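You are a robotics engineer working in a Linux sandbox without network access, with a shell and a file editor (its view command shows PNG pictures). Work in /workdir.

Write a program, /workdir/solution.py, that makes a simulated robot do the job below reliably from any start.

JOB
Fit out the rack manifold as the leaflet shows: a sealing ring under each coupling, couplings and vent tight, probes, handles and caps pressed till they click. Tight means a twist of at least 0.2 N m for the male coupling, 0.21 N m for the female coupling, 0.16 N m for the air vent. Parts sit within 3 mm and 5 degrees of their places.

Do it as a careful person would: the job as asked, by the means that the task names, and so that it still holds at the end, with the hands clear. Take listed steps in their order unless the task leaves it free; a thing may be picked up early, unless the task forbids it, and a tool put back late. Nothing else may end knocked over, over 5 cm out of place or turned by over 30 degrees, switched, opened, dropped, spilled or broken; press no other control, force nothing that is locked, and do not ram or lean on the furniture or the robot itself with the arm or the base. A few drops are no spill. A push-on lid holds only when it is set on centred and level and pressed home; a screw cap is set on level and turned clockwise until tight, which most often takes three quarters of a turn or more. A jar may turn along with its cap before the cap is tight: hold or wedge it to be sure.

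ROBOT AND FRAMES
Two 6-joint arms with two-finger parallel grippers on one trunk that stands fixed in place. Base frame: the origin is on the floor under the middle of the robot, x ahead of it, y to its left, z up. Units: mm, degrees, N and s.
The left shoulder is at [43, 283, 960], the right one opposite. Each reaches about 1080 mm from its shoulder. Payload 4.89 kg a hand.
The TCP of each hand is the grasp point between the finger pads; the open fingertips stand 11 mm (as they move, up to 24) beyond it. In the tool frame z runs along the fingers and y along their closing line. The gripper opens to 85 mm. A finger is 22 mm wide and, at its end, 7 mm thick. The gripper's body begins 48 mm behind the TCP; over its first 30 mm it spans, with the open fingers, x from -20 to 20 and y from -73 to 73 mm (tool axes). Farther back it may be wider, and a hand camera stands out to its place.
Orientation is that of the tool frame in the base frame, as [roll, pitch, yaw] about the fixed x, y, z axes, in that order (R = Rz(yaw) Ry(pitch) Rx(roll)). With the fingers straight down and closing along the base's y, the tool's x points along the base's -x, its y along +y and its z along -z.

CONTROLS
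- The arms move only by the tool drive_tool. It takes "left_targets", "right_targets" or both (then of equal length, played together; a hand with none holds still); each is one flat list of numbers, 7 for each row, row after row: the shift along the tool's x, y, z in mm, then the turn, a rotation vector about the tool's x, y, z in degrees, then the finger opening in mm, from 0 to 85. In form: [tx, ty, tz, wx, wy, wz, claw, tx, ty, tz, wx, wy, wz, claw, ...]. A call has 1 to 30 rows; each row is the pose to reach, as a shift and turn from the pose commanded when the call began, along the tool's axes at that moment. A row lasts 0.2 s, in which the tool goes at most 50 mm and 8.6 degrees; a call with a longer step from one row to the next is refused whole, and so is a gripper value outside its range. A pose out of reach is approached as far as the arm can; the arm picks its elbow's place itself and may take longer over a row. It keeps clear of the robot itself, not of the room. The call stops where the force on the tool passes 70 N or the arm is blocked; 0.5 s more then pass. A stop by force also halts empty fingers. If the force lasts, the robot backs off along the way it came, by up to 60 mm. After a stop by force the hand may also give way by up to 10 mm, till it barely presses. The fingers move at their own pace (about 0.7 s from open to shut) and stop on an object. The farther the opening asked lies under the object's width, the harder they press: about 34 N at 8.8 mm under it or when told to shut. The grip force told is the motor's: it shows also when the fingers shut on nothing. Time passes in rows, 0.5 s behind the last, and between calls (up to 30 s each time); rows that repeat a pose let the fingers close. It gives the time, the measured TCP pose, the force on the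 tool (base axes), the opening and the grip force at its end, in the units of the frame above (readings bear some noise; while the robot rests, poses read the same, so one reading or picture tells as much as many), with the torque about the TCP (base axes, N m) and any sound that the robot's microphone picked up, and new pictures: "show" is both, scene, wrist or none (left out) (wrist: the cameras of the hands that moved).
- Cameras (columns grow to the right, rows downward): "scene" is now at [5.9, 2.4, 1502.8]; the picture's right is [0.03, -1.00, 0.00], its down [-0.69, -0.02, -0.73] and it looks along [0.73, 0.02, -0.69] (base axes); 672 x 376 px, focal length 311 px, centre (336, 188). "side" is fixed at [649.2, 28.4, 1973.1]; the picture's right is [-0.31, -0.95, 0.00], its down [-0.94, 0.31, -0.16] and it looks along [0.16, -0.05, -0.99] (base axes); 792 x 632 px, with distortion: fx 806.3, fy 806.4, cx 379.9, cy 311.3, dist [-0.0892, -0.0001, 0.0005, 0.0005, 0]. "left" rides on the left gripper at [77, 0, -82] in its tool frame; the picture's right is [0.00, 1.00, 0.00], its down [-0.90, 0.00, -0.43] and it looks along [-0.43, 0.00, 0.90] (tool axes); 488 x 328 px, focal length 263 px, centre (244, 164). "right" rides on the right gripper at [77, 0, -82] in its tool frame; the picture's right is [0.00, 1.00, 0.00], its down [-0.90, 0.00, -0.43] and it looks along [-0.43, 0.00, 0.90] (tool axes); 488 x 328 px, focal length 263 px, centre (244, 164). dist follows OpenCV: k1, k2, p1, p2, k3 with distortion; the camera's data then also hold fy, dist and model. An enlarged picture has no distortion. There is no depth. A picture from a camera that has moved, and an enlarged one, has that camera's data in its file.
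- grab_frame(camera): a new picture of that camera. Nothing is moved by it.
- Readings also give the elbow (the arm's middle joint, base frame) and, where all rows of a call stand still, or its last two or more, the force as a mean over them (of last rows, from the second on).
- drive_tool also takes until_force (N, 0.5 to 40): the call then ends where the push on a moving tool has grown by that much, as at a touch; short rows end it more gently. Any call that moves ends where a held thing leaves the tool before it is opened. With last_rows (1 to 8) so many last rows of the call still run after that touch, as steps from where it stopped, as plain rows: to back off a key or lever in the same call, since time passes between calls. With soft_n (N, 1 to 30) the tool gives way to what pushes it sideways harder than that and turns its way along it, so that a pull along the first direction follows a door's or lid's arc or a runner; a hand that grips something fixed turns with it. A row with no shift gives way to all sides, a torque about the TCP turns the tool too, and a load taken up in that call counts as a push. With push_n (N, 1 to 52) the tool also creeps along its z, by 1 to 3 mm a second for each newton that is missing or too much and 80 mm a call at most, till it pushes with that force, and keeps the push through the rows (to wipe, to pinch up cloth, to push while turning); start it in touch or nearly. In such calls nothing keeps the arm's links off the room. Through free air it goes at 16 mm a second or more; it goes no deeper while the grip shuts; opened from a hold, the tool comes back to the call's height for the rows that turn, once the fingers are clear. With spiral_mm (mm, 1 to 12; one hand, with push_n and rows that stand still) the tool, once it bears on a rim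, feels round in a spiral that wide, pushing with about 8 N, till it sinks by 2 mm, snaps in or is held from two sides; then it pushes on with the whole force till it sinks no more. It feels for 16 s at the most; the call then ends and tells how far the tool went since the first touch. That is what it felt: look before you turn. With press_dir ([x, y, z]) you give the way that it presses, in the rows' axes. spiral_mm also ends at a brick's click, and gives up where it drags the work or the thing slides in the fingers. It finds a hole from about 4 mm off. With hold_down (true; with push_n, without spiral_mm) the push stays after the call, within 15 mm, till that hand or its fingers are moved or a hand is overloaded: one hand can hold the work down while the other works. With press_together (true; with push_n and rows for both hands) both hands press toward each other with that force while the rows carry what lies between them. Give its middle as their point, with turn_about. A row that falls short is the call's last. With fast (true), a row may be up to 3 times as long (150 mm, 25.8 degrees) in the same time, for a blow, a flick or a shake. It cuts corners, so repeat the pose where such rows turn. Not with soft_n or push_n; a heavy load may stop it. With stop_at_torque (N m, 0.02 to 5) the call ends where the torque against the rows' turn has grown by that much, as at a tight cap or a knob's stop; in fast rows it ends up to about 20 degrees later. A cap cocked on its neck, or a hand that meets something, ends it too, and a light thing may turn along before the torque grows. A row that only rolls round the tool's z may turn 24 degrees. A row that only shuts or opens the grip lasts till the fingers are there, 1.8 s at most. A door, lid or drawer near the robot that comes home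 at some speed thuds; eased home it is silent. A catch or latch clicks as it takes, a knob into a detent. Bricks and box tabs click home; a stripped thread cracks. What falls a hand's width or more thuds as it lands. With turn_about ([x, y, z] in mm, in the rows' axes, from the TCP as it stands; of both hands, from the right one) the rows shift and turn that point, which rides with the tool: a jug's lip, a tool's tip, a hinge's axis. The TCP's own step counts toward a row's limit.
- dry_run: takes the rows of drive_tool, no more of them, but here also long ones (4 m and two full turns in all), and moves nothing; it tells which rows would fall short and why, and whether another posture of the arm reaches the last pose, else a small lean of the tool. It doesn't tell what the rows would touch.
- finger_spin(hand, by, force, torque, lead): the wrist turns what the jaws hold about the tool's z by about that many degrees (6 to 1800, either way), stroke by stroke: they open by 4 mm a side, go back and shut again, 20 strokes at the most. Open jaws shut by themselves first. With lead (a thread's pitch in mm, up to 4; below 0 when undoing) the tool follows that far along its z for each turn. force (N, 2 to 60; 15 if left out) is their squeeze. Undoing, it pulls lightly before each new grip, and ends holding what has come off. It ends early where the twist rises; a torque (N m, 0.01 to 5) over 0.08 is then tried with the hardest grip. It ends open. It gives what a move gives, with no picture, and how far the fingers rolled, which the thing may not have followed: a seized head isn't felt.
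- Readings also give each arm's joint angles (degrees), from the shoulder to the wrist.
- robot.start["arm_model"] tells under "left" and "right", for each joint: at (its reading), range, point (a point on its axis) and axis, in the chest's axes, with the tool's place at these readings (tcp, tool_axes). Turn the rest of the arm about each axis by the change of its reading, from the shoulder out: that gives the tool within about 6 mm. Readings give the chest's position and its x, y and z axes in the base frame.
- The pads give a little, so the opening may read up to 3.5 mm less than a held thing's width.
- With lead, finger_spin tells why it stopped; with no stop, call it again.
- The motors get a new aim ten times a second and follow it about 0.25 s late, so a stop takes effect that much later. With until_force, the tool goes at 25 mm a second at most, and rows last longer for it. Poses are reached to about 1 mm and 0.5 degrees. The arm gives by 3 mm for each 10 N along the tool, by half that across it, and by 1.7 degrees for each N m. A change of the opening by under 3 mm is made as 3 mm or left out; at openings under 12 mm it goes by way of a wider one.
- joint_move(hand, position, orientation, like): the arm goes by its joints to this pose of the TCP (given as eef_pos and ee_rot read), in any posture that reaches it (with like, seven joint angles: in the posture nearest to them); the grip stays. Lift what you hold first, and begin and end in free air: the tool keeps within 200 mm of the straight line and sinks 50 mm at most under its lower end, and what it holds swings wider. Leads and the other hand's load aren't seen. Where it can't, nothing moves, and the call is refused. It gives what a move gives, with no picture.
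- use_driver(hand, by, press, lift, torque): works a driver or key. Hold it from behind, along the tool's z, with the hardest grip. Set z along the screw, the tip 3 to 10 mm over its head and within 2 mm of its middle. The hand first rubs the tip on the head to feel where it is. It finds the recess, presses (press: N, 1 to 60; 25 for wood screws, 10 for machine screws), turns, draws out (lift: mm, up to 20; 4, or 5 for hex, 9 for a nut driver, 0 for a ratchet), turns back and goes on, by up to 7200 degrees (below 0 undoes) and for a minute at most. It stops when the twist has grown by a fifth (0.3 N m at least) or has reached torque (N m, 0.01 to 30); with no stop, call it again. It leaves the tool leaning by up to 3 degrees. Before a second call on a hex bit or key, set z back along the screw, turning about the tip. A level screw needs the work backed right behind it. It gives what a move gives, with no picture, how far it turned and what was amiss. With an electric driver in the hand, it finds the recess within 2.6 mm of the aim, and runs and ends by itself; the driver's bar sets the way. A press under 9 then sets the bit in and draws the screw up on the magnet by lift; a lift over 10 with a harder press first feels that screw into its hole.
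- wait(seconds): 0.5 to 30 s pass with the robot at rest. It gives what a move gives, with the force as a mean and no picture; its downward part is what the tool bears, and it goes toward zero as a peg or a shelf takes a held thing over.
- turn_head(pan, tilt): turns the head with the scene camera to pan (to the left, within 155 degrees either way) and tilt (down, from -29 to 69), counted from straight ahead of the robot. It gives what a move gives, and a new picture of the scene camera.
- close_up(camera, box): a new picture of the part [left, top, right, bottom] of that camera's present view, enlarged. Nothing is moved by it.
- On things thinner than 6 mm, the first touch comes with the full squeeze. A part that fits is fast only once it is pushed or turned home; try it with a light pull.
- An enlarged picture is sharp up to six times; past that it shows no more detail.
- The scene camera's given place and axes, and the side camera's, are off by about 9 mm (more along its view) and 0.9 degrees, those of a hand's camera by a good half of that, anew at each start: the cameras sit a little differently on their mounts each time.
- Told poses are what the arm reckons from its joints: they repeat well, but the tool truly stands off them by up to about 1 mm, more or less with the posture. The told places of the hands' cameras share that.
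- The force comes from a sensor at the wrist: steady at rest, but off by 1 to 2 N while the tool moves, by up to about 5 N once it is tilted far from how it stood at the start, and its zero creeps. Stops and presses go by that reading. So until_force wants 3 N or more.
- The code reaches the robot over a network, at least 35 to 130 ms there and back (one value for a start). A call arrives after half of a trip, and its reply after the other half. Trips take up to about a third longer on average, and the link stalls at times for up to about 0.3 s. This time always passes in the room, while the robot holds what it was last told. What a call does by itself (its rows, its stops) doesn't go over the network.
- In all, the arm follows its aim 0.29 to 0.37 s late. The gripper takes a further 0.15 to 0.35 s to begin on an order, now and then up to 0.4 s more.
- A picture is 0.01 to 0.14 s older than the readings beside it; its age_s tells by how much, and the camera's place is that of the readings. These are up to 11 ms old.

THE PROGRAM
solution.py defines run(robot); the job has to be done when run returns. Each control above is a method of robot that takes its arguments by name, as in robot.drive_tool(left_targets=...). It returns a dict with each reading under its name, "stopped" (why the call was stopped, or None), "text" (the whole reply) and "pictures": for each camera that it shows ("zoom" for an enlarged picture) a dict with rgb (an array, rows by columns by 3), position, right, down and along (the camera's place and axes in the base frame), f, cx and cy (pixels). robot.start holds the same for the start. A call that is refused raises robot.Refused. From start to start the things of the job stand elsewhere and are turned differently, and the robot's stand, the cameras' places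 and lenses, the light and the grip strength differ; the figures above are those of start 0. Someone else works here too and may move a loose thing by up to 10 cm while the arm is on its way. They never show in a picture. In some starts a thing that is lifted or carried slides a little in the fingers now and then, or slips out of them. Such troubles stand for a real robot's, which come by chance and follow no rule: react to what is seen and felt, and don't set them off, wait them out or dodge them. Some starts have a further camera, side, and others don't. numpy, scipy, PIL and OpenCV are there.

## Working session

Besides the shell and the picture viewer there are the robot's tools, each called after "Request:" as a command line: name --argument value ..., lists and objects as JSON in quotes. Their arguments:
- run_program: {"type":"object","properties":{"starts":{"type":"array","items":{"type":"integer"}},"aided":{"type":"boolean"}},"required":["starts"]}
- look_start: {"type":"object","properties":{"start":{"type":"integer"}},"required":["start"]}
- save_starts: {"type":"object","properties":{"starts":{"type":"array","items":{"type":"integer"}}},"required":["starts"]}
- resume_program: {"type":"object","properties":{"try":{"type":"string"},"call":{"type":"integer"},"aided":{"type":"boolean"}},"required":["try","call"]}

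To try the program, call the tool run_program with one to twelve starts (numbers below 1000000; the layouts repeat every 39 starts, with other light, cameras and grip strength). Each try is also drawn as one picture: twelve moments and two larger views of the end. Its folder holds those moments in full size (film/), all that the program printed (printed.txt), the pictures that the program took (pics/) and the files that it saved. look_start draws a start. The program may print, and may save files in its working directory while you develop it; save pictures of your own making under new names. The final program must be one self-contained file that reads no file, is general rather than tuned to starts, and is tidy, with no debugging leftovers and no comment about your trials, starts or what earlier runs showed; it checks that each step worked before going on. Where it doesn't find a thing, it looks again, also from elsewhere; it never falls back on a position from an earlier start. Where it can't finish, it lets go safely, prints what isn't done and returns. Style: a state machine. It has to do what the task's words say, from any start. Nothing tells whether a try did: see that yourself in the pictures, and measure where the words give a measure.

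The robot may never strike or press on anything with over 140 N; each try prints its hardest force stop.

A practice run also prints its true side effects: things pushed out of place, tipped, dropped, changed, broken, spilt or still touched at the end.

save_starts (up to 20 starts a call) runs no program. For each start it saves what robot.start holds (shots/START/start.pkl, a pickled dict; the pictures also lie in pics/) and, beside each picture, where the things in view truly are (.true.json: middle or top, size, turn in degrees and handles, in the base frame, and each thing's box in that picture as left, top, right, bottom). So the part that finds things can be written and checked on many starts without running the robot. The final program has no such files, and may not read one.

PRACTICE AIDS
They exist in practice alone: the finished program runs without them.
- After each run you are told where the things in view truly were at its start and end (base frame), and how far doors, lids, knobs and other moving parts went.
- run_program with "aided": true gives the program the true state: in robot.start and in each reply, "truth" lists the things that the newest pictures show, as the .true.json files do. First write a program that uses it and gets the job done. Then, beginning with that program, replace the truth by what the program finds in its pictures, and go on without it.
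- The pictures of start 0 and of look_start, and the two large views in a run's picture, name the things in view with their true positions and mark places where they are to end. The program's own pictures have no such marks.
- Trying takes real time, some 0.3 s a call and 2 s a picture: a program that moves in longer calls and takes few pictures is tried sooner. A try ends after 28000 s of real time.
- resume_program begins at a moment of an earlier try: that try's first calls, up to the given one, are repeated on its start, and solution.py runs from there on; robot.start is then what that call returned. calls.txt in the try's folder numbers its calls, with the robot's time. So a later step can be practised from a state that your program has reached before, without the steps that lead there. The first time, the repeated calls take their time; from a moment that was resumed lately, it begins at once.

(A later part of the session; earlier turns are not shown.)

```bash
        middle = np.r_[self.world.AREA.mean(0), self.world.level + BAR_TOP]
        for pan, aside in ((None, 0), (20, 300), (-20, -300), (0, 0)):
            if pan is not None:
                self.link.call("turn_head", pan=pan, tilt=45)
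                self.head.whole = self.head.picture()
            T, score = spot_manifold(self.world, [self.head.close_up(middle + aside * EY, 460)])
            if DEBUG: log('  scene score %.2f' % score)
            if score > 0.3:
                self.world.move_manifold(T)
                return State.CALIBRATE if self.uncalibrated else State.SURVEY
        raise Setback("the manifold is not in sight")

    def calibrate(self):
        while self.uncalibrated:
            calibrate(self.use(self.uncalibrated[0]))
            self.uncalibrated.pop(0)
        return State.SURVEY

    def survey(self):
        world = self.world
        if world.fixtures:
            find_manifold(self.use(self.nearest_arms(world.manifold.middle)[0]))
        arms = sorted(self.arms, key=lambda arm: arm is not self.arm)
        self.views, self.visited = [view for arm in arms for view in overview(self.use(arm))], []
        find_fixtures(world, self.views)
        if DEBUG: log('  fixtures', [(f.name, f.pose[:2, 3].round(), round(bearing(f.pose[:3, 0]))) for f in world.fixtures])
        self.surveyed = True
        return State.TAKE_STOCK

    def take_stock(self):
        """Inspects the places where the last wide views show something of a missing part's colour."""
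        spots = [spot for spot in leads(self.world, self.views) if all(norm(spot - old) > 25 for old in self.visited)]
        if not spots or len(self.visited) > 30:
            if DEBUG: stock(self)
            return State.CHOOSE_JOB
        spot = min(spots[:8], key=lambda p: (self.nearest_arms(p)[0] is not self.arm, norm(p - self.arm.aim[:3, 3])))
        self.visited.append(spot)
        inspect(self.use(self.nearest_arms(spot)[0]), spot)
        return State.TAKE_STOCK

    def open_jobs(self):
        return [job for job in self.jobs if not job.done and job.setbacks < self.JOB_SETBACKS]

    def choose_job(self):
        self.job = job = next((job for job in self.open_jobs() if job.needs is None or job.needs.done), None)
        if job is None:
            return State.REVIEW
        if not all(self.fitters(other) for other in self.open_jobs()) and (job.setbacks < 3 or not self.fitters(job)):
            return State.BRING_NEARER
        return State.CHECK if job.part else State.LOCATE

    def bring_nearer(self):
        """Drags the manifold to where the arms reach all its ports, after clearing the way."""
        world = self.world
        shift, in_the_way = plan_drag(self.arms, [job.port for job in self.open_jobs()])
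        if DEBUG: log('  drag', shift, [p.name for p in in_the_way])
        world.reserved = [Thing("manifold", world.manifold.shape, shifted(world.manifold.pose, shift))]
        self.count_move()
        if in_the_way:
            return self.clear_away(in_the_way)
        arm, T = plan_bar_grip(self.arms, shift)
        drag(self.use(arm), T, shift)
        find_manifold(arm)
        world.reserved, self.job.moves = [], self.job.moves - 0.5
        return State.CHOOSE_JOB

    def count_move(self):
        self.job.moves += 1
        if self.job.moves > self.JOB_MOVES:
            raise Setback(f"the {self.job} does not come any nearer to being fitted")

    def locate(self):
        """Chooses a part for the job and measures how it lies now."""
        job, place = self.job, self.world.place(self.job.port)
        parts = [part for part in self.world.loose() if (part.kind, part.colour) == (job.kind, job.colour)]
        self.part = part = min(parts, key=lambda p: math.inf if p.pose is None else norm(p.middle - place))
        if part.pose is None:
            return State.SEARCH
        self.count_move()
        inspect(self.use(self.nearest_arms(part.middle)[0]), part.middle)
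        if DEBUG: log('  located', part.name, part.pose is not None and (part.middle, part.pose[:3, 2], round(float(part.quality), 2)))
        return State.LOCATE if part.pose is None else State.PLAN

    def search(self):
        """Looks for a missing part: round where it was last, then all over the table, then from other sides."""
        job, place = self.job, self.part.last_seen
        job.searches += 1
        self.views, self.visited = [], []
        if place is not None:
            self.part.last_seen, place = None, np.r_[place[:2], self.world.level]
            job.searches -= 1
            arm = self.use(self.nearest_arms(place)[0])
            for _ in range(2):
                self.views.append(arm.look(place, 340, 400, [view.eye for view in self.views]))
        elif job.searches % 2:
            return State.SURVEY
        elif job.searches < 5:
            for spot in hiding_places(self.world):
                arm, eyes = self.use(self.nearest_arms(spot)[0]), [spot + 300 * EZ] * (job.searches > 2)
                self.views.append(arm.look(spot, 300, 400, eyes))
        else:
            job.setbacks = self.JOB_SETBACKS
            raise Setback(f"the {self.part.name} is nowhere to be seen")
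        return State.TAKE_STOCK

    def plan(self):
        """Fits the part if it lies right for that; else stands it up, lays it in the open, or clears its neighbours."""
        job, part = self.job, self.part
        for arm in self.nearest_arms(part.middle):
            self.pick = plan_fitting(arm, job, part) if arm in self.fitters(job) else None
            if self.pick:
                self.use(arm)
                return State.FIT
        if self.choose_move(part.kind is not PROBE):
            return State.MOVE_PART
        skin = apply(part.pose, part.shape.skin(6.0))
        gaps = {other: self.world.gaps(skin, [other], 60.0).min() for other in self.world.loose()
                if other is not part and other.pose is not None}
        return self.clear_away(sorted((other for other in gaps if gaps[other] < 45), key=gaps.get))

    def choose_move(self, may_stand):
        """Finds an arm and a pick for moving the present part to a free spot; tells whether there is one."""
        working = self.arm
        for self.arm in self.nearest_arms(self.part.middle):
            spots = self.spots()
            standing = plan_move(self.arm, self.part, True, spots) if may_stand else None
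            lying = plan_move(self.arm, self.part, False, spots) if not standing or standing.cost > 9 else None
            if DEBUG: log('  moves', self.arm.name, standing and round(standing.cost, 1), lying and round(lying.cost, 1))
            self.stand = bool(standing and (not lying or standing.cost < lying.cost + 6))
            self.pick = standing if self.stand else lying
            if self.pick:
                self.use(self.arm)
                return True
        self.arm = working
        return False

    def clear_away(self, parts):
        for self.part in parts:
            inspect(self.use(self.nearest_arms(self.part.middle)[0]), self.part.middle)
            if self.part.pose is None:
                return State.CHOOSE_JOB
            if self.choose_move(self.part.kind is not PROBE):
                return State.MOVE_PART
        raise Setback(f"there is no way to get at what is needed for the {self.job}")

    def move_part(self):
        take(self.arm, self.part, self.pick)
        set_down(self.arm, self.part, self.pick.hold, self.stand, self.spots())
        return State.CHOOSE_JOB

    def fit(self):
        arm, job, part = self.arm, self.job, self.part
        take(arm, part, self.pick)
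        view = locate_place(arm, job)
        if job.torque and job.needs and ring_offset(self.world, job.needs, view) > 3:
            job.needs.done = False
            raise Setback(f"the ring for the {job} is not in its seat")
        self.link.sounds.clear()
        insert(arm, job, part)
        job.part, part.seat = part, inverse(self.world.manifold.pose) @ arm.pose @ arm.load.pose
        if job.torque:
            part.pose, arm.load = arm.pose @ arm.load.pose, None
            return State.SCREW
        let_go(arm, part, 2.5 if job.kind in RINGS else 5.0)
        return State.CHECK if job.kind in RINGS else State.PRESS

    def screw(self):
        arm, job = self.arm, self.job
        screw_home(arm, job)
        proud = touch_top(arm, job)[1]
        arm.rise(30)
        return self.fastened(proud)

    def press(self):
        proud = press_home(self.arm, self.job)
        if "snap" not in self.link.sounds:
            raise Setback(f"the {self.job} has not clicked")
        return self.fastened(proud)

    def fastened(self, proud):
        job = self.job
        if abs(proud) > (5.0 if DEBUG else 2.0):
            raise Setback(f"the {job} is not down in its place")
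        job.part.seat, job.done = job.seat, True
        self.world.move_manifold(self.world.manifold.pose)
        return State.CHECK

    def check(self):
        """Looks at the part in its place; one that sits askew counts as loose again, one not yet fast is fastened."""
        job, part, world = self.job, self.job.part, self.world
        arm = self.arm if self.arm in self.fitters(job) else self.use(self.fitters(job)[0])
        if job.kind in RINGS:
            job.done = ring_offset(world, job, locate_place(arm, job)) < 2.0
            off = np.eye(4) if job.done else None
        else:
            off = examine(arm, job)
        if off is None or norm(apply(off, part.shape.middle)[:2]) > 4 or angle_between(off[:3, 2], EZ) > 9:
            job.part, job.done = None, False
            part.lose(world.place(job.port))
            raise Setback(f"the {job} does not sit in its place")
        if job.done:
            part.seat = job.seat @ flat_pose(0, 0, 0, bearing(off[:3, 0]))
            world.move_manifold(world.manifold.pose)
            print(f"Fitted: the {job}.")
            return State.CHOOSE_JOB
        world.move_manifold(shifted(world.manifold.pose, world.manifold.pose[:3, :3] @ apply(off, part.shape.middle) * (1, 1, 0)))
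        if not job.torque:
            return State.PRESS
        T = min(world.manifold.pose @ shifted(job.seat, off[2, 3] * EZ) @ top_grips(part, job.kind.tips), key=arm.effort)
        arm.travel(shifted(T, 45 * EZ), job.kind.holds[0].width + 14)
        if arm.feel(T, 7, 5.0):
            raise Setback(f"the fingers met something on their way to the {job}")
        return State.SCREW

    def recover(self):
        """Gets the hand free and empty, then takes up the work where it stands."""
        arm = self.arm
        if arm.load and not still_holds(arm):
            self.part.lose(arm.pose[:3, 3])
            arm.load = None
        if arm.room([arm.aim], arm.opening, self.world.known(), arm.load) < 15:
            arm.drive(arm.rows_to(arm.aim, arm.within_reach(shifted(arm.aim, 50 * EZ), 3), 5.0), until_force=20)
        if arm.load:
            set_down(arm, self.part, self.pick.hold, self.part.kind is not PROBE, self.spots())
        if self.uncalibrated or self.world.manifold.pose is None:
            return State.SPOT_MANIFOLD
        return State.CHOOSE_JOB if self.surveyed else State.SPOT_MANIFOLD

    def review(self):
        return State.FINISH

    def finish(self):
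        """Lets go of whatever is held, takes both hands clear and reports."""
        for arm in sorted(self.arms, key=lambda arm: arm is not self.arm):
            try:
                if arm.load:
                    arm.feel(shifted(arm.aim, (self.world.level - arm.aim[2, 3]) * EZ), 5, 5.0)
                    let_go(arm, self.part)
                arm.park()
            except Setback as setback:
                print(f"The {arm.name} arm stays where it is: {setback}.")
        left = [str(job) for job in self.jobs if not job.done]
        print("Not done: " + "; ".join(left) + "." if left else "The manifold is fitted out.")
        return State.END


def run(robot):
    Assembly(robot).run()
E
cat >> src/j_survey.py <<'E'


def hiding_places(world):
    """Places that the overview shows badly: round the manifold and the cartons, and the table's near side."""
    spots = [apply(world.manifold.pose, (x, y, 0)) for x in (-100, 100) for y in (-70, 70)]
    spots += [apply(carton.pose, (x, 0, 0)) for carton in world.fixtures if carton.name == "carton" for x in (-90, 90)]
    spots += [np.array([world.AREA[0, 0] + 60, y, world.level]) for y in (-450, -150, 150, 450)]
    return sorted(spots, key=lambda spot: spot[1])
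E
cat > exp/full.py <<'E'
def keep(tag,view,part,before,T,arm):
    _pickle.dump((tag,_LOG[1]._n,{k:v for k,v in pack(view).items() if k!='rgb'},part.kind.name,part.colour,before,T,arm.pose),_KEEP); _KEEP.flush()
def stock(m):
    for p in m.world.loose(): log('   ',p.name, None if p.pose is None else (p.middle.round(1), p.pose[:3,2], round(float(p.quality),2)))
_last=[None]
def trace(m,state):
    if state is State.TAKE_STOCK and _last[0] is state: return
    _last[0]=state
    log(state.name,m.arm.name,m.job if state in (State.LOCATE,State.CHECK) else '','t=%.0f'%m.link.readings['clock'],'real=%.0f'%(_time.time()-_LOG[1]._t))
    if state in (State.CHOOSE_JOB,State.SURVEY,State.RECOVER):
        d=snapshot(m.world,m.arms,_LOG[1]._n); P=m.world.parts
        d['jobs']=[dict(part=j.part and P.index(j.part),done=j.done,setbacks=j.setbacks,moves=j.moves,searches=j.searches) for j in m.jobs]
        d['m']=dict(state=state.name,arm=m.arms.index(m.arm),job=m.job and m.jobs.index(m.job),part=m.part and P.index(m.part),surveyed=m.surveyed,widths=[a.grip_width for a in m.arms],hold=m.pick and m.part.kind.holds.index(m.pick.hold) if m.pick and m.pick.hold in m.part.kind.holds else None)
        _os.makedirs('states',exist_ok=True); _pickle.dump(d,open(f'states/{d["n"]}.pkl','wb'))
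    if STOP and STOP(m,state): raise SystemExit
def resume(m,d):
    restore(d,m.world,m.arms); P=m.world.parts; e=d['m']
    for j,v in zip(m.jobs,d['jobs']): j.__dict__.update(v); j.part=None if v['part'] is None else P[v['part']]; j.setbacks=j.moves=j.searches=0
    m.arm=m.arms[e['arm']]; m.job=None if e['job'] is None else m.jobs[e['job']]; m.part=None if e['part'] is None else P[e['part']]
    m.uncalibrated=[]; m.surveyed=e['surveyed']
    for a,w in zip(m.arms,e['widths']): a.grip_width=w
    if e['hold'] is not None: m.pick=Pick(m.part.kind.holds[e['hold']],None,0,None,0)
    return State[e['state']]
STOP=None; RESUME=None
def run(robot):
    global _KEEP
    d=_pickle.load(open(RESUME,'rb')) if RESUME else None
    robot=Rec(robot,d['n'] if d else 0); _LOG[:]=open('debug.txt','w'),robot; _KEEP=open('keep.pkl','wb')
    m=Assembly(robot)
    if d:
        first=resume(m,d); real=m.spot_manifold
        def once(): m.spot_manifold=real; return first
        m.spot_manifold=once
    import contextlib,io
    try:
        with contextlib.redirect_stdout(io.StringIO()): m.run()
    except SystemExit: pass
    print('left:',[str(j) for j in m.jobs if not j.done][:3],'setbacks',m.setbacks)
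E
cat > build.py <<'E'
"""build.py                -> final solution.py (debug lines stripped)
   build.py dev [RUN N] [STOP-expr] -> state machine with logging; RUN N resumes from runs/RUN/states/N.pkl
   build.py exp/x.py       -> experiment.   Always writes lib.py (sources) for offline use."""
import glob, sys, re
src=''.join(open(f).read() for f in sorted(glob.glob('/workdir/src/*.py')))
open('/workdir/lib.py','w').write(src)
a=sys.argv[1:]
if not a:
    src=''.join(l for l in src.splitlines(True) if not l.strip().startswith('if DEBUG')).replace('DEBUG = False\n\n\n','')
    assert 'DEBUG' not in src
else:
    src+='\n\n'+open('/workdir/exp/devtools.py').read()+'\n\n'+open('/workdir/exp/full.py').read()
    if a[0]=='dev':
        a=a[1:]
        if len(a)>=2: src+=f"RESUME='/workdir/runs/{a[0]}/states/{a[1]}.pkl'\n"; a=a[2:]
        if a: src+=f"STOP=lambda m,state: {a[0]}\n"
    else: src+='\n\n'+open(a[0]).read()
open('/workdir/solution.py','w').write(src.rstrip()+'\n')
E
python3 build.py dev && python3 -m pyflakes solution.py 2>/dev/null | head; python3 -c "import lib"
```

```text
(no output)
```

Request:
run_program --starts '[0,6,8,15]' --aided true

```text
start 0: the program ran to its end; ended at 3592 s after 2378 calls; force stops 0; side effects: none; picture: runs/019_start0/film.png
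truly, at the start (base frame, mm): rack manifold middle [790.0, 17.0, 777.0], turned -90.0 degrees; small sealing ring middle [701.0, 271.0, 761.0], turned -84.0 degrees; large sealing ring middle [695.0, 326.0, 761.0], turned -84.0 degrees; small sealing ring middle [763.0, 278.0, 761.0], turned -84.0 degrees; large sealing ring middle [756.0, 333.0, 761.0], turned -84.0 degrees; male coupling middle [915.0, -64.0, 752.0], turned 124.0 degrees; small dust cap middle [615.0, -246.0, 750.0], turned 22.0 degrees; female coupling middle [842.0, -290.0, 764.0], turned -27.0 degrees; large dust cap middle [976.0, -380.0, 747.0], turned 54.0 degrees; temperature probe middle [937.0, 214.0, 749.0], turned -119.0 degrees; valve handle middle [940.0, 299.0, 747.0], turned -136.0 degrees; male coupling middle [727.0, -285.0, 762.0], turned 163.0 degrees; small dust cap middle [940.0, -131.0, 750.0], turned 136.0 degrees; female coupling middle [831.0, -204.0, 764.0], turned -111.0 degrees; large dust cap middle [925.0, -236.0, 747.0], turned -154.0 degrees; temperature probe middle [821.0, 268.0, 759.0], turned 171.0 degrees
truly, at the end (base frame, mm): rack manifold middle [788.0, 19.0, 777.0], turned -90.0 degrees; small sealing ring middle [746.0, 47.0, 806.0], turned -112.0 degrees; large sealing ring middle [745.0, -18.0, 806.0], turned -79.0 degrees; small sealing ring middle [829.0, 47.0, 806.0], turned -136.0 degrees; large sealing ring middle [830.0, -18.0, 806.0], turned -179.0 degrees; male coupling middle [746.0, 47.0, 825.0], turned -29.0 degrees; small dust cap middle [746.0, 47.0, 848.0], turned 82.0 degrees; female coupling middle [746.0, -18.0, 827.0], turned -58.0 degrees; large dust cap middle [746.0, -18.0, 855.0], turned 52.0 degrees; temperature probe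 middle [830.0, -68.0, 822.0], turned -176.0 degrees; valve handle middle [745.0, 124.0, 812.0], turned -90.0 degrees; male coupling middle [830.0, 47.0, 825.0], turned 0.0 degrees; small dust cap middle [830.0, 47.0, 848.0], turned 176.0 degrees; female coupling middle [830.0, -18.0, 827.0], turned -34.0 degrees; large dust cap middle [830.0, -18.0, 855.0], turned -101.0 degrees; temperature probe middle [746.0, -68.0, 822.0], turned -100.0 degrees
left: ['white probe on the return bar', 'white probe on the supply bar'] setbacks 16

start 6: the program ran to its end; ended at 2669 s after 2446 calls; force stops 0; side effects: none; picture: runs/019_start6/film.png
truly, at the start (base frame, mm): rack manifold middle [813.0, 44.0, 777.0], turned -22.0 degrees; small sealing ring middle [775.0, 312.0, 761.0], turned -96.0 degrees; large sealing ring middle [781.0, 366.0, 761.0], turned -96.0 degrees; small sealing ring middle [837.0, 305.0, 761.0], turned -96.0 degrees; large sealing ring middle [842.0, 360.0, 761.0], turned -96.0 degrees; male coupling middle [929.0, -142.0, 762.0], turned 125.0 degrees; small dust cap middle [874.0, -127.0, 750.0], turned 10.0 degrees; female coupling middle [824.0, -107.0, 755.0], turned 60.0 degrees; large dust cap middle [590.0, -249.0, 747.0], turned 99.0 degrees; temperature probe middle [783.0, 212.0, 749.0], turned -117.0 degrees; valve handle middle [829.0, 462.0, 747.0], turned 177.0 degrees; male coupling middle [789.0, -293.0, 762.0], turned -51.0 degrees; small dust cap middle [807.0, -359.0, 750.0], turned 84.0 degrees; female coupling middle [981.0, -307.0, 754.0], turned -21.0 degrees; large dust cap middle [700.0, -292.0, 747.0], turned -100.0 degrees; temperature probe middle [688.0, 314.0, 749.0], turned 71.0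 degrees
truly, at the end (base frame, mm): rack manifold middle [721.0, 66.0, 777.0], turned -24.0 degrees; small sealing ring middle [773.0, 317.0, 759.0], turned -104.0 degrees; large sealing ring middle [788.0, 365.0, 760.0], turned -97.0 degrees; small sealing ring middle [837.0, 305.0, 761.0], turned -96.0 degrees; large sealing ring middle [842.0, 359.0, 761.0], turned -96.0 degrees; male coupling middle [929.0, -142.0, 762.0], turned 125.0 degrees; small dust cap middle [874.0, -127.0, 750.0], turned 10.0 degrees; female coupling middle [824.0, -107.0, 755.0], turned 61.0 degrees; large dust cap middle [590.0, -249.0, 747.0], turned 99.0 degrees; temperature probe middle [818.0, 69.0, 822.0], turned 133.0 degrees; valve handle middle [608.0, 70.0, 812.0], turned 156.0 degrees; male coupling middle [789.0, -293.0, 762.0], turned -51.0 degrees; small dust cap middle [807.0, -359.0, 750.0], turned 84.0 degrees; female coupling middle [981.0, -307.0, 754.0], turned -21.0 degrees; large dust cap middle [700.0, -292.0, 747.0], turned -100.0 degrees; temperature probe middle [784.0, -8.0, 822.0], turned 177.0 degrees
left: ['green small ring on the return bar', 'green small ring on the supply bar', 'orange large ring on the return bar'] setbacks 42

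start 8: the program ran to its end; ended at 1979 s after 1724 calls; force stops 0; side effects: none; picture: runs/019_start8/film.png
truly, at the start (base frame, mm): rack manifold middle [811.0, -27.0, 777.0], turned -86.0 degrees; small sealing ring middle [773.0, 199.0, 761.0], turned -92.0 degrees; large sealing ring middle [775.0, 254.0, 761.0], turned -92.0 degrees; small sealing ring middle [835.0, 197.0, 761.0], turned -92.0 degrees; large sealing ring middle [837.0, 252.0, 761.0], turned -92.0 degrees; male coupling middle [853.0, -276.0, 762.0], turned -125.0 degrees; small dust cap middle [849.0, -455.0, 750.0], turned 32.0 degrees; female coupling middle [752.0, -453.0, 754.0], turned 173.0 degrees; large dust cap middle [934.0, -442.0, 747.0], turned 95.0 degrees; temperature probe middle [673.0, 176.0, 749.0], turned 40.0 degrees; valve handle middle [662.0, 97.0, 747.0], turned 97.0 degrees; male coupling middle [681.0, -301.0, 753.0], turned 127.0 degrees; small dust cap middle [815.0, -210.0, 751.0], turned -170.0 degrees; female coupling middle [945.0, -347.0, 754.0], turned -165.0 degrees; large dust cap middle [582.0, -320.0, 747.0], turned 144.0 degrees; temperature probe middle [762.0, 317.0, 759.0], turned 167.0 degrees
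truly, at the end (base frame, mm): rack manifold middle [811.0, -28.0, 777.0], turned -86.0 degrees; small sealing ring middle [767.0, -3.0, 806.0], turned -77.0 degrees; large sealing ring middle [781.0, 251.0, 759.0], turned -103.0 degrees; small sealing ring middle [844.0, 202.0, 759.0], turned -88.0 degrees; large sealing ring middle [837.0, 252.0, 761.0], turned -92.0 degrees; male coupling middle [767.0, -3.0, 825.0], turned -116.0 degrees; small dust cap middle [767.0, -3.0, 848.0], turned 66.0 degrees; female coupling middle [752.0, -453.0, 754.0], turned 173.0 degrees; large dust cap middle [934.0, -442.0, 747.0], turned 95.0 degrees; temperature probe middle [776.0, -118.0, 822.0], turned 159.0 degrees; valve handle middle [762.0, 74.0, 812.0], turned 94.0 degrees; male coupling middle [681.0, -301.0, 753.0], turned 127.0 degrees; small dust cap middle [815.0, -210.0, 751.0], turned -170.0 degrees; female coupling middle [945.0, -347.0, 754.0], turned -165.0 degrees; large dust cap middle [582.0, -320.0, 747.0], turned 144.0 degrees; temperature probe middle [859.0, -112.0, 822.0], turned 168.0 degrees
left: ['green small ring on the return bar', 'orange large ring on the return bar', 'orange large ring on the supply bar'] setbacks 31

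start 15: the program ran to its end; ended at 996 s after 624 calls; force stops 20, the hardest at 83 N; side effects: none; picture: runs/019_start15/film.png
truly, at the start (base frame, mm): rack manifold middle [790.0, 67.0, 777.0], turned -90.0 degrees; small sealing ring middle [689.0, 309.0, 761.0], turned -98.0 degrees; large sealing ring middle [696.0, 364.0, 761.0], turned -98.0 degrees; small sealing ring middle [750.0, 301.0, 761.0], turned -98.0 degrees; large sealing ring middle [758.0, 355.0, 761.0], turned -98.0 degrees; male coupling middle [925.0, -187.0, 752.0], turned -102.0 degrees; small dust cap middle [946.0, 19.0, 750.0], turned 97.0 degrees; female coupling middle [765.0, -243.0, 764.0], turned 150.0 degrees; large dust cap middle [779.0, -329.0, 754.0], turned 71.0 degrees; temperature probe middle [664.0, 106.0, 749.0], turned 1.0 degrees; valve handle middle [948.0, 343.0, 747.0], turned -51.0 degrees; male coupling middle [855.0, -171.0, 762.0], turned -50.0 degrees; small dust cap middle [776.0, -279.0, 760.0], turned 165.0 degrees; female coupling middle [682.0, -320.0, 756.0], turned 124.0 degrees; large dust cap middle [623.0, -138.0, 747.0], turned -116.0 degrees; temperature probe middle [900.0, 238.0, 749.0], turned 131.0 degrees
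truly, at the end (base frame, mm): rack manifold middle [495.0, -41.0, 777.0], turned 2.0 degrees; small sealing ring middle [469.0, -83.0, 806.0], turned 3.0 degrees; large sealing ring middle [534.0, -81.0, 806.0], turned 10.0 degrees; small sealing ring middle [465.0, 0.0, 806.0], turned 24.0 degrees; large sealing ring middle [531.0, 2.0, 806.0], turned 3.0 degrees; male coupling middle [469.0, -84.0, 825.0], turned -171.0 degrees; small dust cap middle [946.0, 19.0, 750.0], turned 97.0 degrees; female coupling middle [765.0, -243.0, 764.0], turned 150.0 degrees; large dust cap middle [779.0, -329.0, 754.0], turned 71.0 degrees; temperature probe middle [670.0, 70.0, 749.0], turned 100.0 degrees; valve handle middle [948.0, 343.0, 747.0], turned -51.0 degrees; male coupling middle [466.0, 0.0, 825.0], turned 158.0 degrees; small dust cap middle [776.0, -279.0, 760.0], turned 165.0 degrees; female coupling middle [531.0, 2.0, 828.0], turned 59.0 degrees; large dust cap middle [614.0, -155.0, 747.0], turned -106.0 degrees; temperature probe middle [900.0, 238.0, 749.0], turned 131.0 degrees
left: ['red female coupling on the return bar', 'blue female coupling on the supply bar', 'brass air vent on the return bar'] setbacks 45
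```

```bash
cd /workdir
for s in 0 6 8 15; do echo == $s; grep SETBACK runs/019_start$s/debug.txt | cut -c1-170 | awk '{k=$0; sub(/^ *[0-9]+ /,"",k); if(!(k in c)){o[++n]=k; f[k]=$1}; c[k]++} END{for(i=1;i<=n;i++) print f[o[i]], c[o[i]]"x", o[i]}'; tail -1 runs/019_start$s/debug.txt; done
```

```text
== 0
316 1x SETBACK FIT orange large ring on the supply bar | the fingers did not close on the orange large ring
409 1x SETBACK FIT red male coupling on the return bar | the red male coupling has slid in the fingers
434 1x SETBACK FIT red male coupling on the return bar | the left arm was stopped: stopped in row 5 (left hand): the held thing left the tool; the commanded pose is now the
667 1x SETBACK FIT red female coupling on the return bar | the red female coupling on the return bar does not go in
794 1x SETBACK MOVE_PART brass air vent on the return bar | the right arm was stopped: stopped in row 2 (right hand): the held thing left the tool; the commanded pose is no
846 1x SETBACK FIT brass air vent on the return bar | the brass air vent has slid in the fingers
960 1x SETBACK CHECK white probe on the return bar | the white probe on the return bar does not sit in its place
1010 6x SETBACK FIT white probe on the return bar | the place for the white probe on the return bar is not where it was
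1095 1x SETBACK RECOVER white probe on the return bar | the right arm was stopped: stopped in row 17 (right hand): the held thing left the tool; the commanded pose is now th
1560 1x SETBACK CHECK white probe on the supply bar | the white probe on the supply bar does not sit in its place
1933 1x SETBACK SEARCH white probe on the supply bar | the white probe is nowhere to be seen
2376 FINISH right  t=3585 real=3119
== 6
224 1x SETBACK BRING_NEARER green small ring on the return bar | the right arm was stopped: it fell short of its goal
225 1x SETBACK LOCATE green small ring on the return bar | the right arm was stopped: it fell short of its goal
255 5x SETBACK PLAN green small ring on the return bar | there is no way to get at what is needed for the green small ring on the return bar
448 1x SETBACK FIT green small ring on the return bar | the fingers did not close on the green small ring
508 8x SETBACK PLAN green small ring on the supply bar | there is no way to get at what is needed for the green small ring on the supply bar
825 1x SETBACK FIT orange large ring on the return bar | the fingers did not close on the orange large ring
854 7x SETBACK PLAN orange large ring on the return bar | there is no way to get at what is needed for the orange large ring on the return bar
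1143 8x SETBACK PLAN orange large ring on the supply bar | there is no way to get at what is needed for the orange large ring on the supply bar
1477 1x SETBACK FIT brass air vent on the return bar | the left arm was stopped: stopped in row 2 (left hand): the held thing left the tool; the commanded pose is now the me
1566 1x SETBACK CHECK white probe on the return bar | the white probe on the return bar does not sit in its place
1589 7x SETBACK FIT white probe on the return bar | the place for the white probe on the return bar is not where it was
2330 1x SETBACK PRESS red handle on the return bar | the left arm was stopped: it fell short of its goal
2445 FINISH left  t=2664 real=1924
== 8
223 1x SETBACK FIT green small ring on the return bar | the fingers did not close on the green small ring
243 7x SETBACK PLAN green small ring on the return bar | there is no way to get at what is needed for the green small ring on the return bar
478 3x SETBACK FIT green small ring on the supply bar | the fingers did not close on the green small ring
611 8x SETBACK PLAN orange large ring on the return bar | there is no way to get at what is needed for the orange large ring on the return bar
896 1x SETBACK FIT orange large ring on the supply bar | the fingers did not close on the orange large ring
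932 1x SETBACK MOVE_PART orange large ring on the supply bar | the white probe has slipped
993 6x SETBACK PLAN orange large ring on the supply bar | there is no way to get at what is needed for the orange large ring on the supply bar
1212 2x SETBACK FIT blue male coupling on the supply bar | the blue male coupling has slid in the fingers
1648 1x SETBACK LOCATE blue small cap on the supply bar | the left arm was stopped: it fell short of its goal
1668 1x SETBACK FIT blue small cap on the supply bar | the blue small cap has slid in the fingers
1722 FINISH right  t=1972 real=1590
== 15
280 1x SETBACK FIT orange large ring on the return bar | the fingers did not close on the orange large ring
534 1x SETBACK CHECK red female coupling on the return bar | the red female coupling on the return bar does not sit in its place
553 1x SETBACK PLAN red female coupling on the return bar | there is no way to get at what is needed for the red female coupling on the return bar
565 1x SETBACK FIT red female coupling on the return bar | the right arm was stopped: it fell short of its goal
567 21x SETBACK RECOVER red female coupling on the return bar | the right arm was stopped: it fell short of its goal
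568 1x SETBACK RECOVER red female coupling on the return bar | the right arm was stopped: stopped in row 2 (right hand): the force on the tool passed its limit at 83 N (the
570 1x SETBACK RECOVER red female coupling on the return bar | the right arm was stopped: stopped in row 2 (right hand): the force on the tool passed its limit at 71 N (the
572 2x SETBACK RECOVER red female coupling on the return bar | the right arm was stopped: stopped in row 2 (right hand): the force on the tool passed its limit at 70 N (the
578 3x SETBACK RECOVER red female coupling on the return bar | something is in the way of the red female coupling
594 1x SETBACK RECOVER red female coupling on the return bar | the right arm was stopped: stopped in row 2 (right hand): the force on the tool passed its limit at 81 N (the
596 1x SETBACK RECOVER red female coupling on the return bar | the right arm was stopped: stopped in row 2 (right hand): the force on the tool passed its limit at 82 N (the
598 3x SETBACK RECOVER red female coupling on the return bar | the right arm was stopped: stopped in row 2 (right hand): the force on the tool passed its limit at 79 N (the
600 5x SETBACK RECOVER red female coupling on the return bar | the right arm was stopped: stopped in row 2 (right hand): the force on the tool passed its limit at 78 N (the
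604 2x SETBACK RECOVER red female coupling on the return bar | the right arm was stopped: stopped in row 2 (right hand): the force on the tool passed its limit at 77 N (the
618 1x SETBACK RECOVER red female coupling on the return bar | the right arm was stopped: stopped in row 2 (right hand): the force on the tool passed its limit at 80 N (the
 619 FINISH right  t=986 real=1087
```

View /workdir/runs/019_start0/film.png

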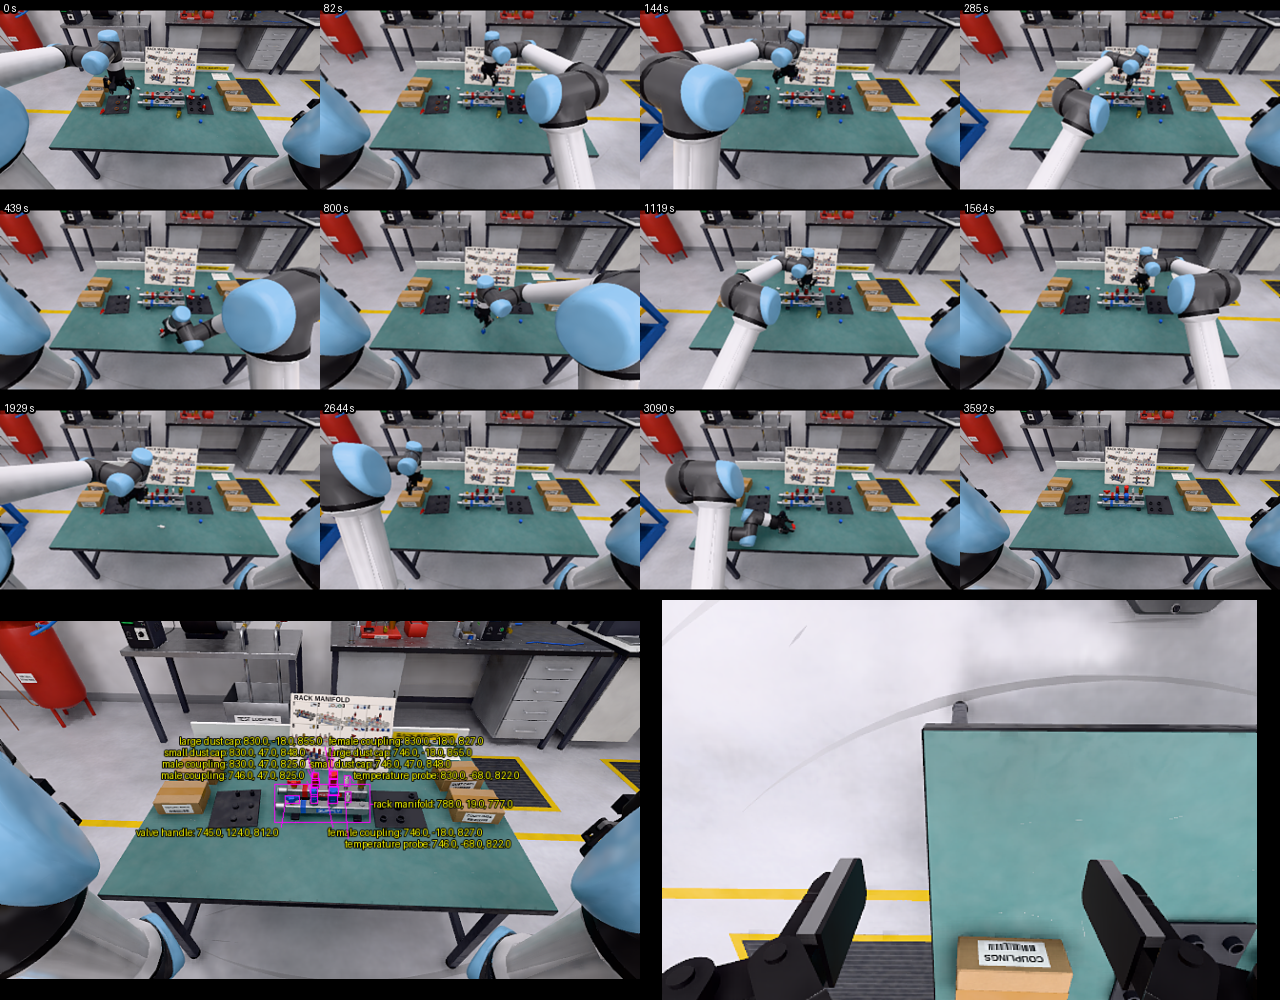

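```bash
cd /workdir && grep -v -E "identify|CHOOSE_JOB|PLAN |bare" runs/019_start0/debug.txt | awk '$1>=195 && $1<=560' | cut -c1-190 | head -130
```

```text
 196   rest brass air vent [-0.15 -0.2   1.32] lean 0.2 q 0.67 -> 0.66 True
 202   rest blue small cap [-0.07 -0.03  0.74] lean 0.2 q 0.95 -> 0.93 True
 202   cap end blue small cap side 1 facing 0.99 ratio 0.99
 208   rest blue large cap [ 0.01  0.11 -0.13] lean 2.5 q 0.97 -> 0.96 True
 208   cap end blue large cap side -1 facing 1.00 ratio 0.99
 208     red male coupling (array([ 726.4, -283.2,  760.3]), array([-0.96,  0.29, -0.06]), 0.69)
 208     blue male coupling (array([914.8, -62.3, 751.1]), array([-0.57,  0.82, -0.05]), 0.73)
 208     red female coupling (array([ 831.1, -202.3,  763. ]), array([0.37, 0.93, 0.02]), 0.72)
 208     blue female coupling (array([ 841.6, -288.8,  763.6]), array([-0.88,  0.47, -0.01]), 0.7)
 208     red handle (array([679.1, 423.8, 750.8]), array([ 0.07,  0.82, -0.57]), 0.89)
 208     blue handle (array([941.1, 298.2, 747.7]), array([-0.7 ,  0.71,  0.  ]), 0.81)
 208     red small cap (array([ 939.6, -129.7,  750.2]), array([-0.,  0.,  1.]), 0.95)
 208     blue small cap (array([ 615.6, -245. ,  750.2]), array([ 0., -0.,  1.]), 0.93)
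 208     red large cap (array([ 924.9, -233.9,  747.7]), array([-0.,  0.,  1.]), 0.95)
 208     blue large cap (array([ 976.1, -379.1,  747.7]), array([0., 0., 1.]), 0.96)
 208     brass air vent (array([ 663.2, -102.7,  756.1]), array([ 0.96, -0.3 ,  0.  ]), 0.66)
 208     green small ring (array([701.5, 271.4, 762.5]), array([-0.04,  0.06,  1.  ]), 0.85)
 208     orange large ring (array([695.9, 325.3, 761.6]), array([-0.,  0.,  1.]), 0.78)
 208     white probe (array([821.4, 267.8, 759.1]), array([-0.98,  0.2 ,  0.  ]), 0.63)
 208     green small ring (array([763.4, 278. , 761.6]), array([ 0., -0.,  1.]), 0.76)
 208     orange large ring (array([757.9, 332.2, 761.6]), array([-0.,  0.,  1.]), 0.86)
 208     white probe (array([937.6, 212.6, 749.1]), array([-0.48, -0.88, -0.  ]), 0.69)
 208 LOCATE right green small ring on the return bar t=242 real=187
 220   rest green small ring [-0.12 -0.03 -0.78] lean 6.2 q 0.83 -> 0.73 False
 220   rest orange large ring [-0.41 -0.05 -1.2 ] lean 1.2 q 0.91 -> 0.87 False
 220   rest white probe [ 0.12 -0.05 -0.13] lean 0.7 q 0.61 -> 0.61 False
 220   rest green small ring [ 0.01  0.08 -1.5 ] lean 1.2 q 0.78 -> 0.72 False
 220   rest orange large ring [-0.12  0.01 -1.41] lean 0.9 q 0.83 -> 0.77 False
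 220   located green small ring (array([762.96, 278.01, 761.58]), array([-0.,  0.,  1.]), 0.72)
 220 FIT left  t=256 real=197
 222   pre-grasp green small ring q 0.90 seen 1.00 moved 0.5 turn 0.0
 228   grip green small ring width 24.4 of 24.4 force 18.1 tilt 0 cost 0.5 patch on pad [ 0.   0.  -2.1] F [-0.6  0.   1.3]
 231   in hand green small ring q 0.86 (0.84) open 24.4 shift 0.2 [-0.1  -0.18  0.16] axis [ 0.8  -0.02  0.01]
 233   place green small ring on the return bar [ 0.15 -1.85  0.  ] q 0.88
 235   in hand green small ring q 0.83 (0.61) open 24.4 shift 0.7 [0.37 0.23 0.55] axis [ 2.1  -0.06  0.04]
 243 CHECK left green small ring on the return bar t=283 real=223
 245   place green small ring on the return bar [1.04 0.31 0.  ] q 0.47
 245   ring [-0.31  0.2   0.  ] q 0.82
 245 LOCATE left green small ring on the supply bar t=285 real=224
 253   rest green small ring [ 0.11 -0.2  -2.38] lean 5.0 q 0.75 -> 0.70 False
 253   rest orange large ring [ 0.65  0.76 -1.22] lean 2.1 q 0.83 -> 0.77 False
 253   rest orange large ring [ 0.46  0.36 -0.48] lean 2.5 q 0.86 -> 0.80 False
 253   located green small ring (array([701.38, 270.43, 761.58]), array([-0., -0.,  1.]), 0.7)
 253 FIT left  t=290 real=229
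 255   pre-grasp green small ring q 0.89 seen 1.00 moved 0.3 turn 0.0
 258   grip green small ring width 24.1 of 24.4 force 18.5 tilt 0 cost 0.4 patch on pad [ 0.   0.  -2.1] F [-0.5 -0.2  1.1]
 261   in hand green small ring q 0.83 (0.71) open 24.1 shift 0.4 [-0.38 -0.11 -0.05] axis [ 1.33 -0.11  0.02]
 263   place green small ring on the supply bar [-0.9 -0.5  0. ] q 0.88
 265   in hand green small ring q 0.89 (0.76) open 24.1 shift 0.5 [-0.29  0.49  0.59] axis [ 3.02 -0.17  0.09]
 270 CHECK left green small ring on the supply bar t=311 real=252
 272   place green small ring on the supply bar [-0.12  0.    0.  ] q 0.66
 272   ring [-1.24  0.39  0.  ] q 0.60
 272 LOCATE left orange large ring on the return bar t=313 real=254
 280   rest orange large ring [-0.65 -0.42 -1.24] lean 2.1 q 0.85 -> 0.82 False
 280   rest orange large ring [-0.35 -0.5  -1.46] lean 0.9 q 0.81 -> 0.76 False
 280   located orange large ring (array([756.91, 332.07, 761.58]), array([0., 0., 1.]), 0.76)
 280 FIT left  t=317 real=259
 282   pre-grasp orange large ring q 0.97 seen 1.00 moved 0.6 turn 0.0
 285   grip orange large ring width 28.9 of 29 force 18.1 tilt 0 cost 0.5 patch on pad [ 0.   0.  -2.1] F [-0.5  0.3  1.2]
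 288   in hand orange large ring q 0.94 (0.90) open 28.9 shift 0.2 [-0.28  0.05  0.65] axis [1.12 0.02 0.01]
 290   place orange large ring on the return bar [ 0.01 -0.08  0.  ] q 0.86
 292   in hand orange large ring q 0.84 (0.47) open 28.9 shift 1.2 [0.59 0.42 0.93] axis [2.83 0.03 0.07]
 298 CHECK left orange large ring on the return bar t=340 real=283
 300   place orange large ring on the return bar [ 0.16 -0.45  0.  ] q 0.40
 300   ring [-0.44 -0.1   0.  ] q 0.56
 300 LOCATE left orange large ring on the supply bar t=342 real=284
 306   rest orange large ring [ 0.71  0.02 -1.67] lean 1.5 q 0.82 -> 0.75 False
 306   located orange large ring (array([695.31, 325.64, 763.24]), array([-0.02,  0.01,  1.  ]), 0.82)
 306 FIT left  t=347 real=289
 308   pre-grasp orange large ring q 0.96 seen 1.00 moved 0.1 turn 0.9
 314   grip orange large ring width 27.8 of 29 force 0.7 tilt 1 cost 0.2 patch on pad [ 0.   0.  -2.1] F [-0.7  1.4  3.8]
 316 SETBACK FIT orange large ring on the supply bar | the fingers did not close on the orange large ring
 316 RECOVER left  t=361 real=297
 316 LOCATE left orange large ring on the supply bar t=361 real=297
 322   rest orange large ring [-0.58 -0.11 -1.85] lean 2.7 q 0.81 -> 0.71 False
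 322   located orange large ring (array([696.66, 326.64, 763.42]), array([0.01, 0.05, 1.  ]), 0.81)
 322 FIT left  t=364 real=301
 324   pre-grasp orange large ring q 0.96 seen 1.00 moved 0.9 turn 1.1
 328   grip orange large ring width 28.5 of 29 force 18.5 tilt 3 cost 0.3 patch on pad [ 0.   0.  -2.1] F [-1.  -0.1  1.2]
 331   in hand orange large ring q 0.77 (0.35) open 28.5 shift 1.5 [0.41 0.21 1.87] axis [0.38 0.19 0.  ]
 333   place orange large ring on the supply bar [0.   0.53 0.  ] q 0.91
 335   in hand orange large ring q 0.90 (0.40) open 28.5 shift 1.4 [0.49 0.01 1.5 ] axis [1.93 0.04 0.04]
 340 CHECK left orange large ring on the supply bar t=386 real=324
 342   place orange large ring on the supply bar [0.19 0.04 0.  ] q 0.60
 342   ring [-1.23  0.13  0.  ] q 0.53
 342 LOCATE left red male coupling on the return bar t=388 real=325
 349   located red male coupling (array([ 727.43, -283.17,  760.75]), array([-0.95,  0.3 , -0.05]), 0.66)
 349   moves right None 5.4
 349 MOVE_PART right  t=401 real=335
 351   pre-grasp red male coupling q 0.74 seen 1.00 moved 1.0 turn 3.3
 355   grip red male coupling width 57.0 of 57 force 26.9 tilt 5 cost 5.4 patch on pad [ 4.   0.  -7.5] F [0.4 0.  0.6]
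 358   in hand red male coupling q 0.80 (0.63) open 57.0 shift 0.7 [-0.73 -0.41  0.52] axis [-0.08  0.    0.27]
 360   in hand red male coupling q 0.67 (0.27) open 57.0 shift 1.6 [-0.83  0.73 -0.47] axis [ 1.8   0.03 -0.54]
 362   set down red male coupling True dz -0.4 F [0.7 0.  1.2] tilt 0 [522.53  -3.1  763.8 ]
 365 LOCATE right red male coupling on the return bar t=425 real=351
 371   located red male coupling (array([521.2 ,  -0.38, 751.38]), array([-0.76, -0.64,  0.01]), 0.69)
 371   moves right 5.4 None
 371 MOVE_PART right  t=429 real=354
 373   pre-grasp red male coupling q 0.78 seen 1.00 moved 0.5 turn 1.1
 379   grip red male coupling width 12.9 of 12 force 32.5 tilt 20 cost 5.4 patch on pad [-4.  0. -3.] F [ 1.6 -0.1  1.4]
 382   in hand red male coupling q 0.52 (0.23) open 12.9 shift 1.6 [-0.11  0.08 -0.43] axis [0.8  0.   2.32]
 384   in hand red male coupling q 0.68 (0.16) open 12.9 shift 2.1 [-0.91  0.05 -0.83] axis [-0.29 -0.05 -0.77]
 387   set down red male coupling True dz -0.2 F [0.5 2.4 0.7] tilt 69 [523.46  18.8  797.47]
 390 LOCATE right red male coupling on the return bar t=457 real=372
 396   rest red male coupling [0.09 0.14 0.5 ] lean 1.5 q 0.77 -> 0.75 True
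 396   located red male coupling (array([521.29,   3.13, 768.67]), array([ 0., -0.,  1.]), 0.75)
 397 FIT left  t=468 real=379
 399   pre-grasp red male coupling q 0.60 seen 1.00 moved 2.4 turn 0.0
 402   grip red male coupling width 22.6 of 22 force 28.6 tilt 0 cost 0.5 patch on pad [ 0.  0. -4.] F [-0.5  0.1  1.2]
 405   in hand red male coupling q 0.54 (0.49) open 22.6 shift 2.2 [0.06 0.12 0.5 ] axis [2.82 0.4  0.06]
 407   place red male coupling on the return bar [0.56 0.28 0.  ] q 0.53
 407   ring [-0.11  0.27  0.  ] q 0.76
 409   in hand red male coupling q 0.62 (0.21) open 22.6 shift 4.6 [ 1.83 -0.2   1.82] axis [ 1.21 -0.06  0.07]
 409 SETBACK FIT red male coupling on the return bar | the red male coupling has slid in the fingers
 409 RECOVER left  t=486 real=392
 412   in hand red male coupling q 0.54 (0.47) open 22.6 shift 0.6 [-0.32  0.32  0.34] axis [ 0.83 -0.11  0.06]
 414   set down red male coupling True dz 2.0 F [-0.9 -0.1  1.8] tilt 4 [557.8   77.5  793.55]
 417 LOCATE left red male coupling on the return bar t=499 real=402
 423   rest red male coupling [-0.1   0.09 -0.52] lean 0.9 q 0.71 -> 0.72 True
 423   located red male coupling (array([561.75,  80.52, 768.67]), array([ 0., -0.,  1.]), 0.72)
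 423 FIT left  t=504 real=406
 425   pre-grasp red male coupling q 0.60 seen 1.00 moved 0.3 turn 0.0
 430   grip red male coupling width 22.6 of 22 force 27.3 tilt 0 cost 0.2 patch on pad [ 0.  0. -4.] F [-0.6 -0.3  0.5]
 433   in hand red male coupling q 0.50 (0.39) open 22.6 shift 2.8 [0.24 0.17 0.87] axis [ 2.87 -0.03  0.08]
 434 SETBACK FIT red male coupling on the return bar | the left arm was stopped: stopped in row 5 (left hand): the held thing left the tool; the commanded pose is now the measured one
 434 RECOVER left  t=517 real=414
 434 LOCATE left red male coupling on the return bar t=517 real=414
 434 SEARCH left  t=517 real=414
 438 TAKE_STOCK left  t=522 real=417
 444     red male coupling (array([694.4,  94.1, 751.4]), array([ 0.84, -0.54, -0.03]), 0.71)
```

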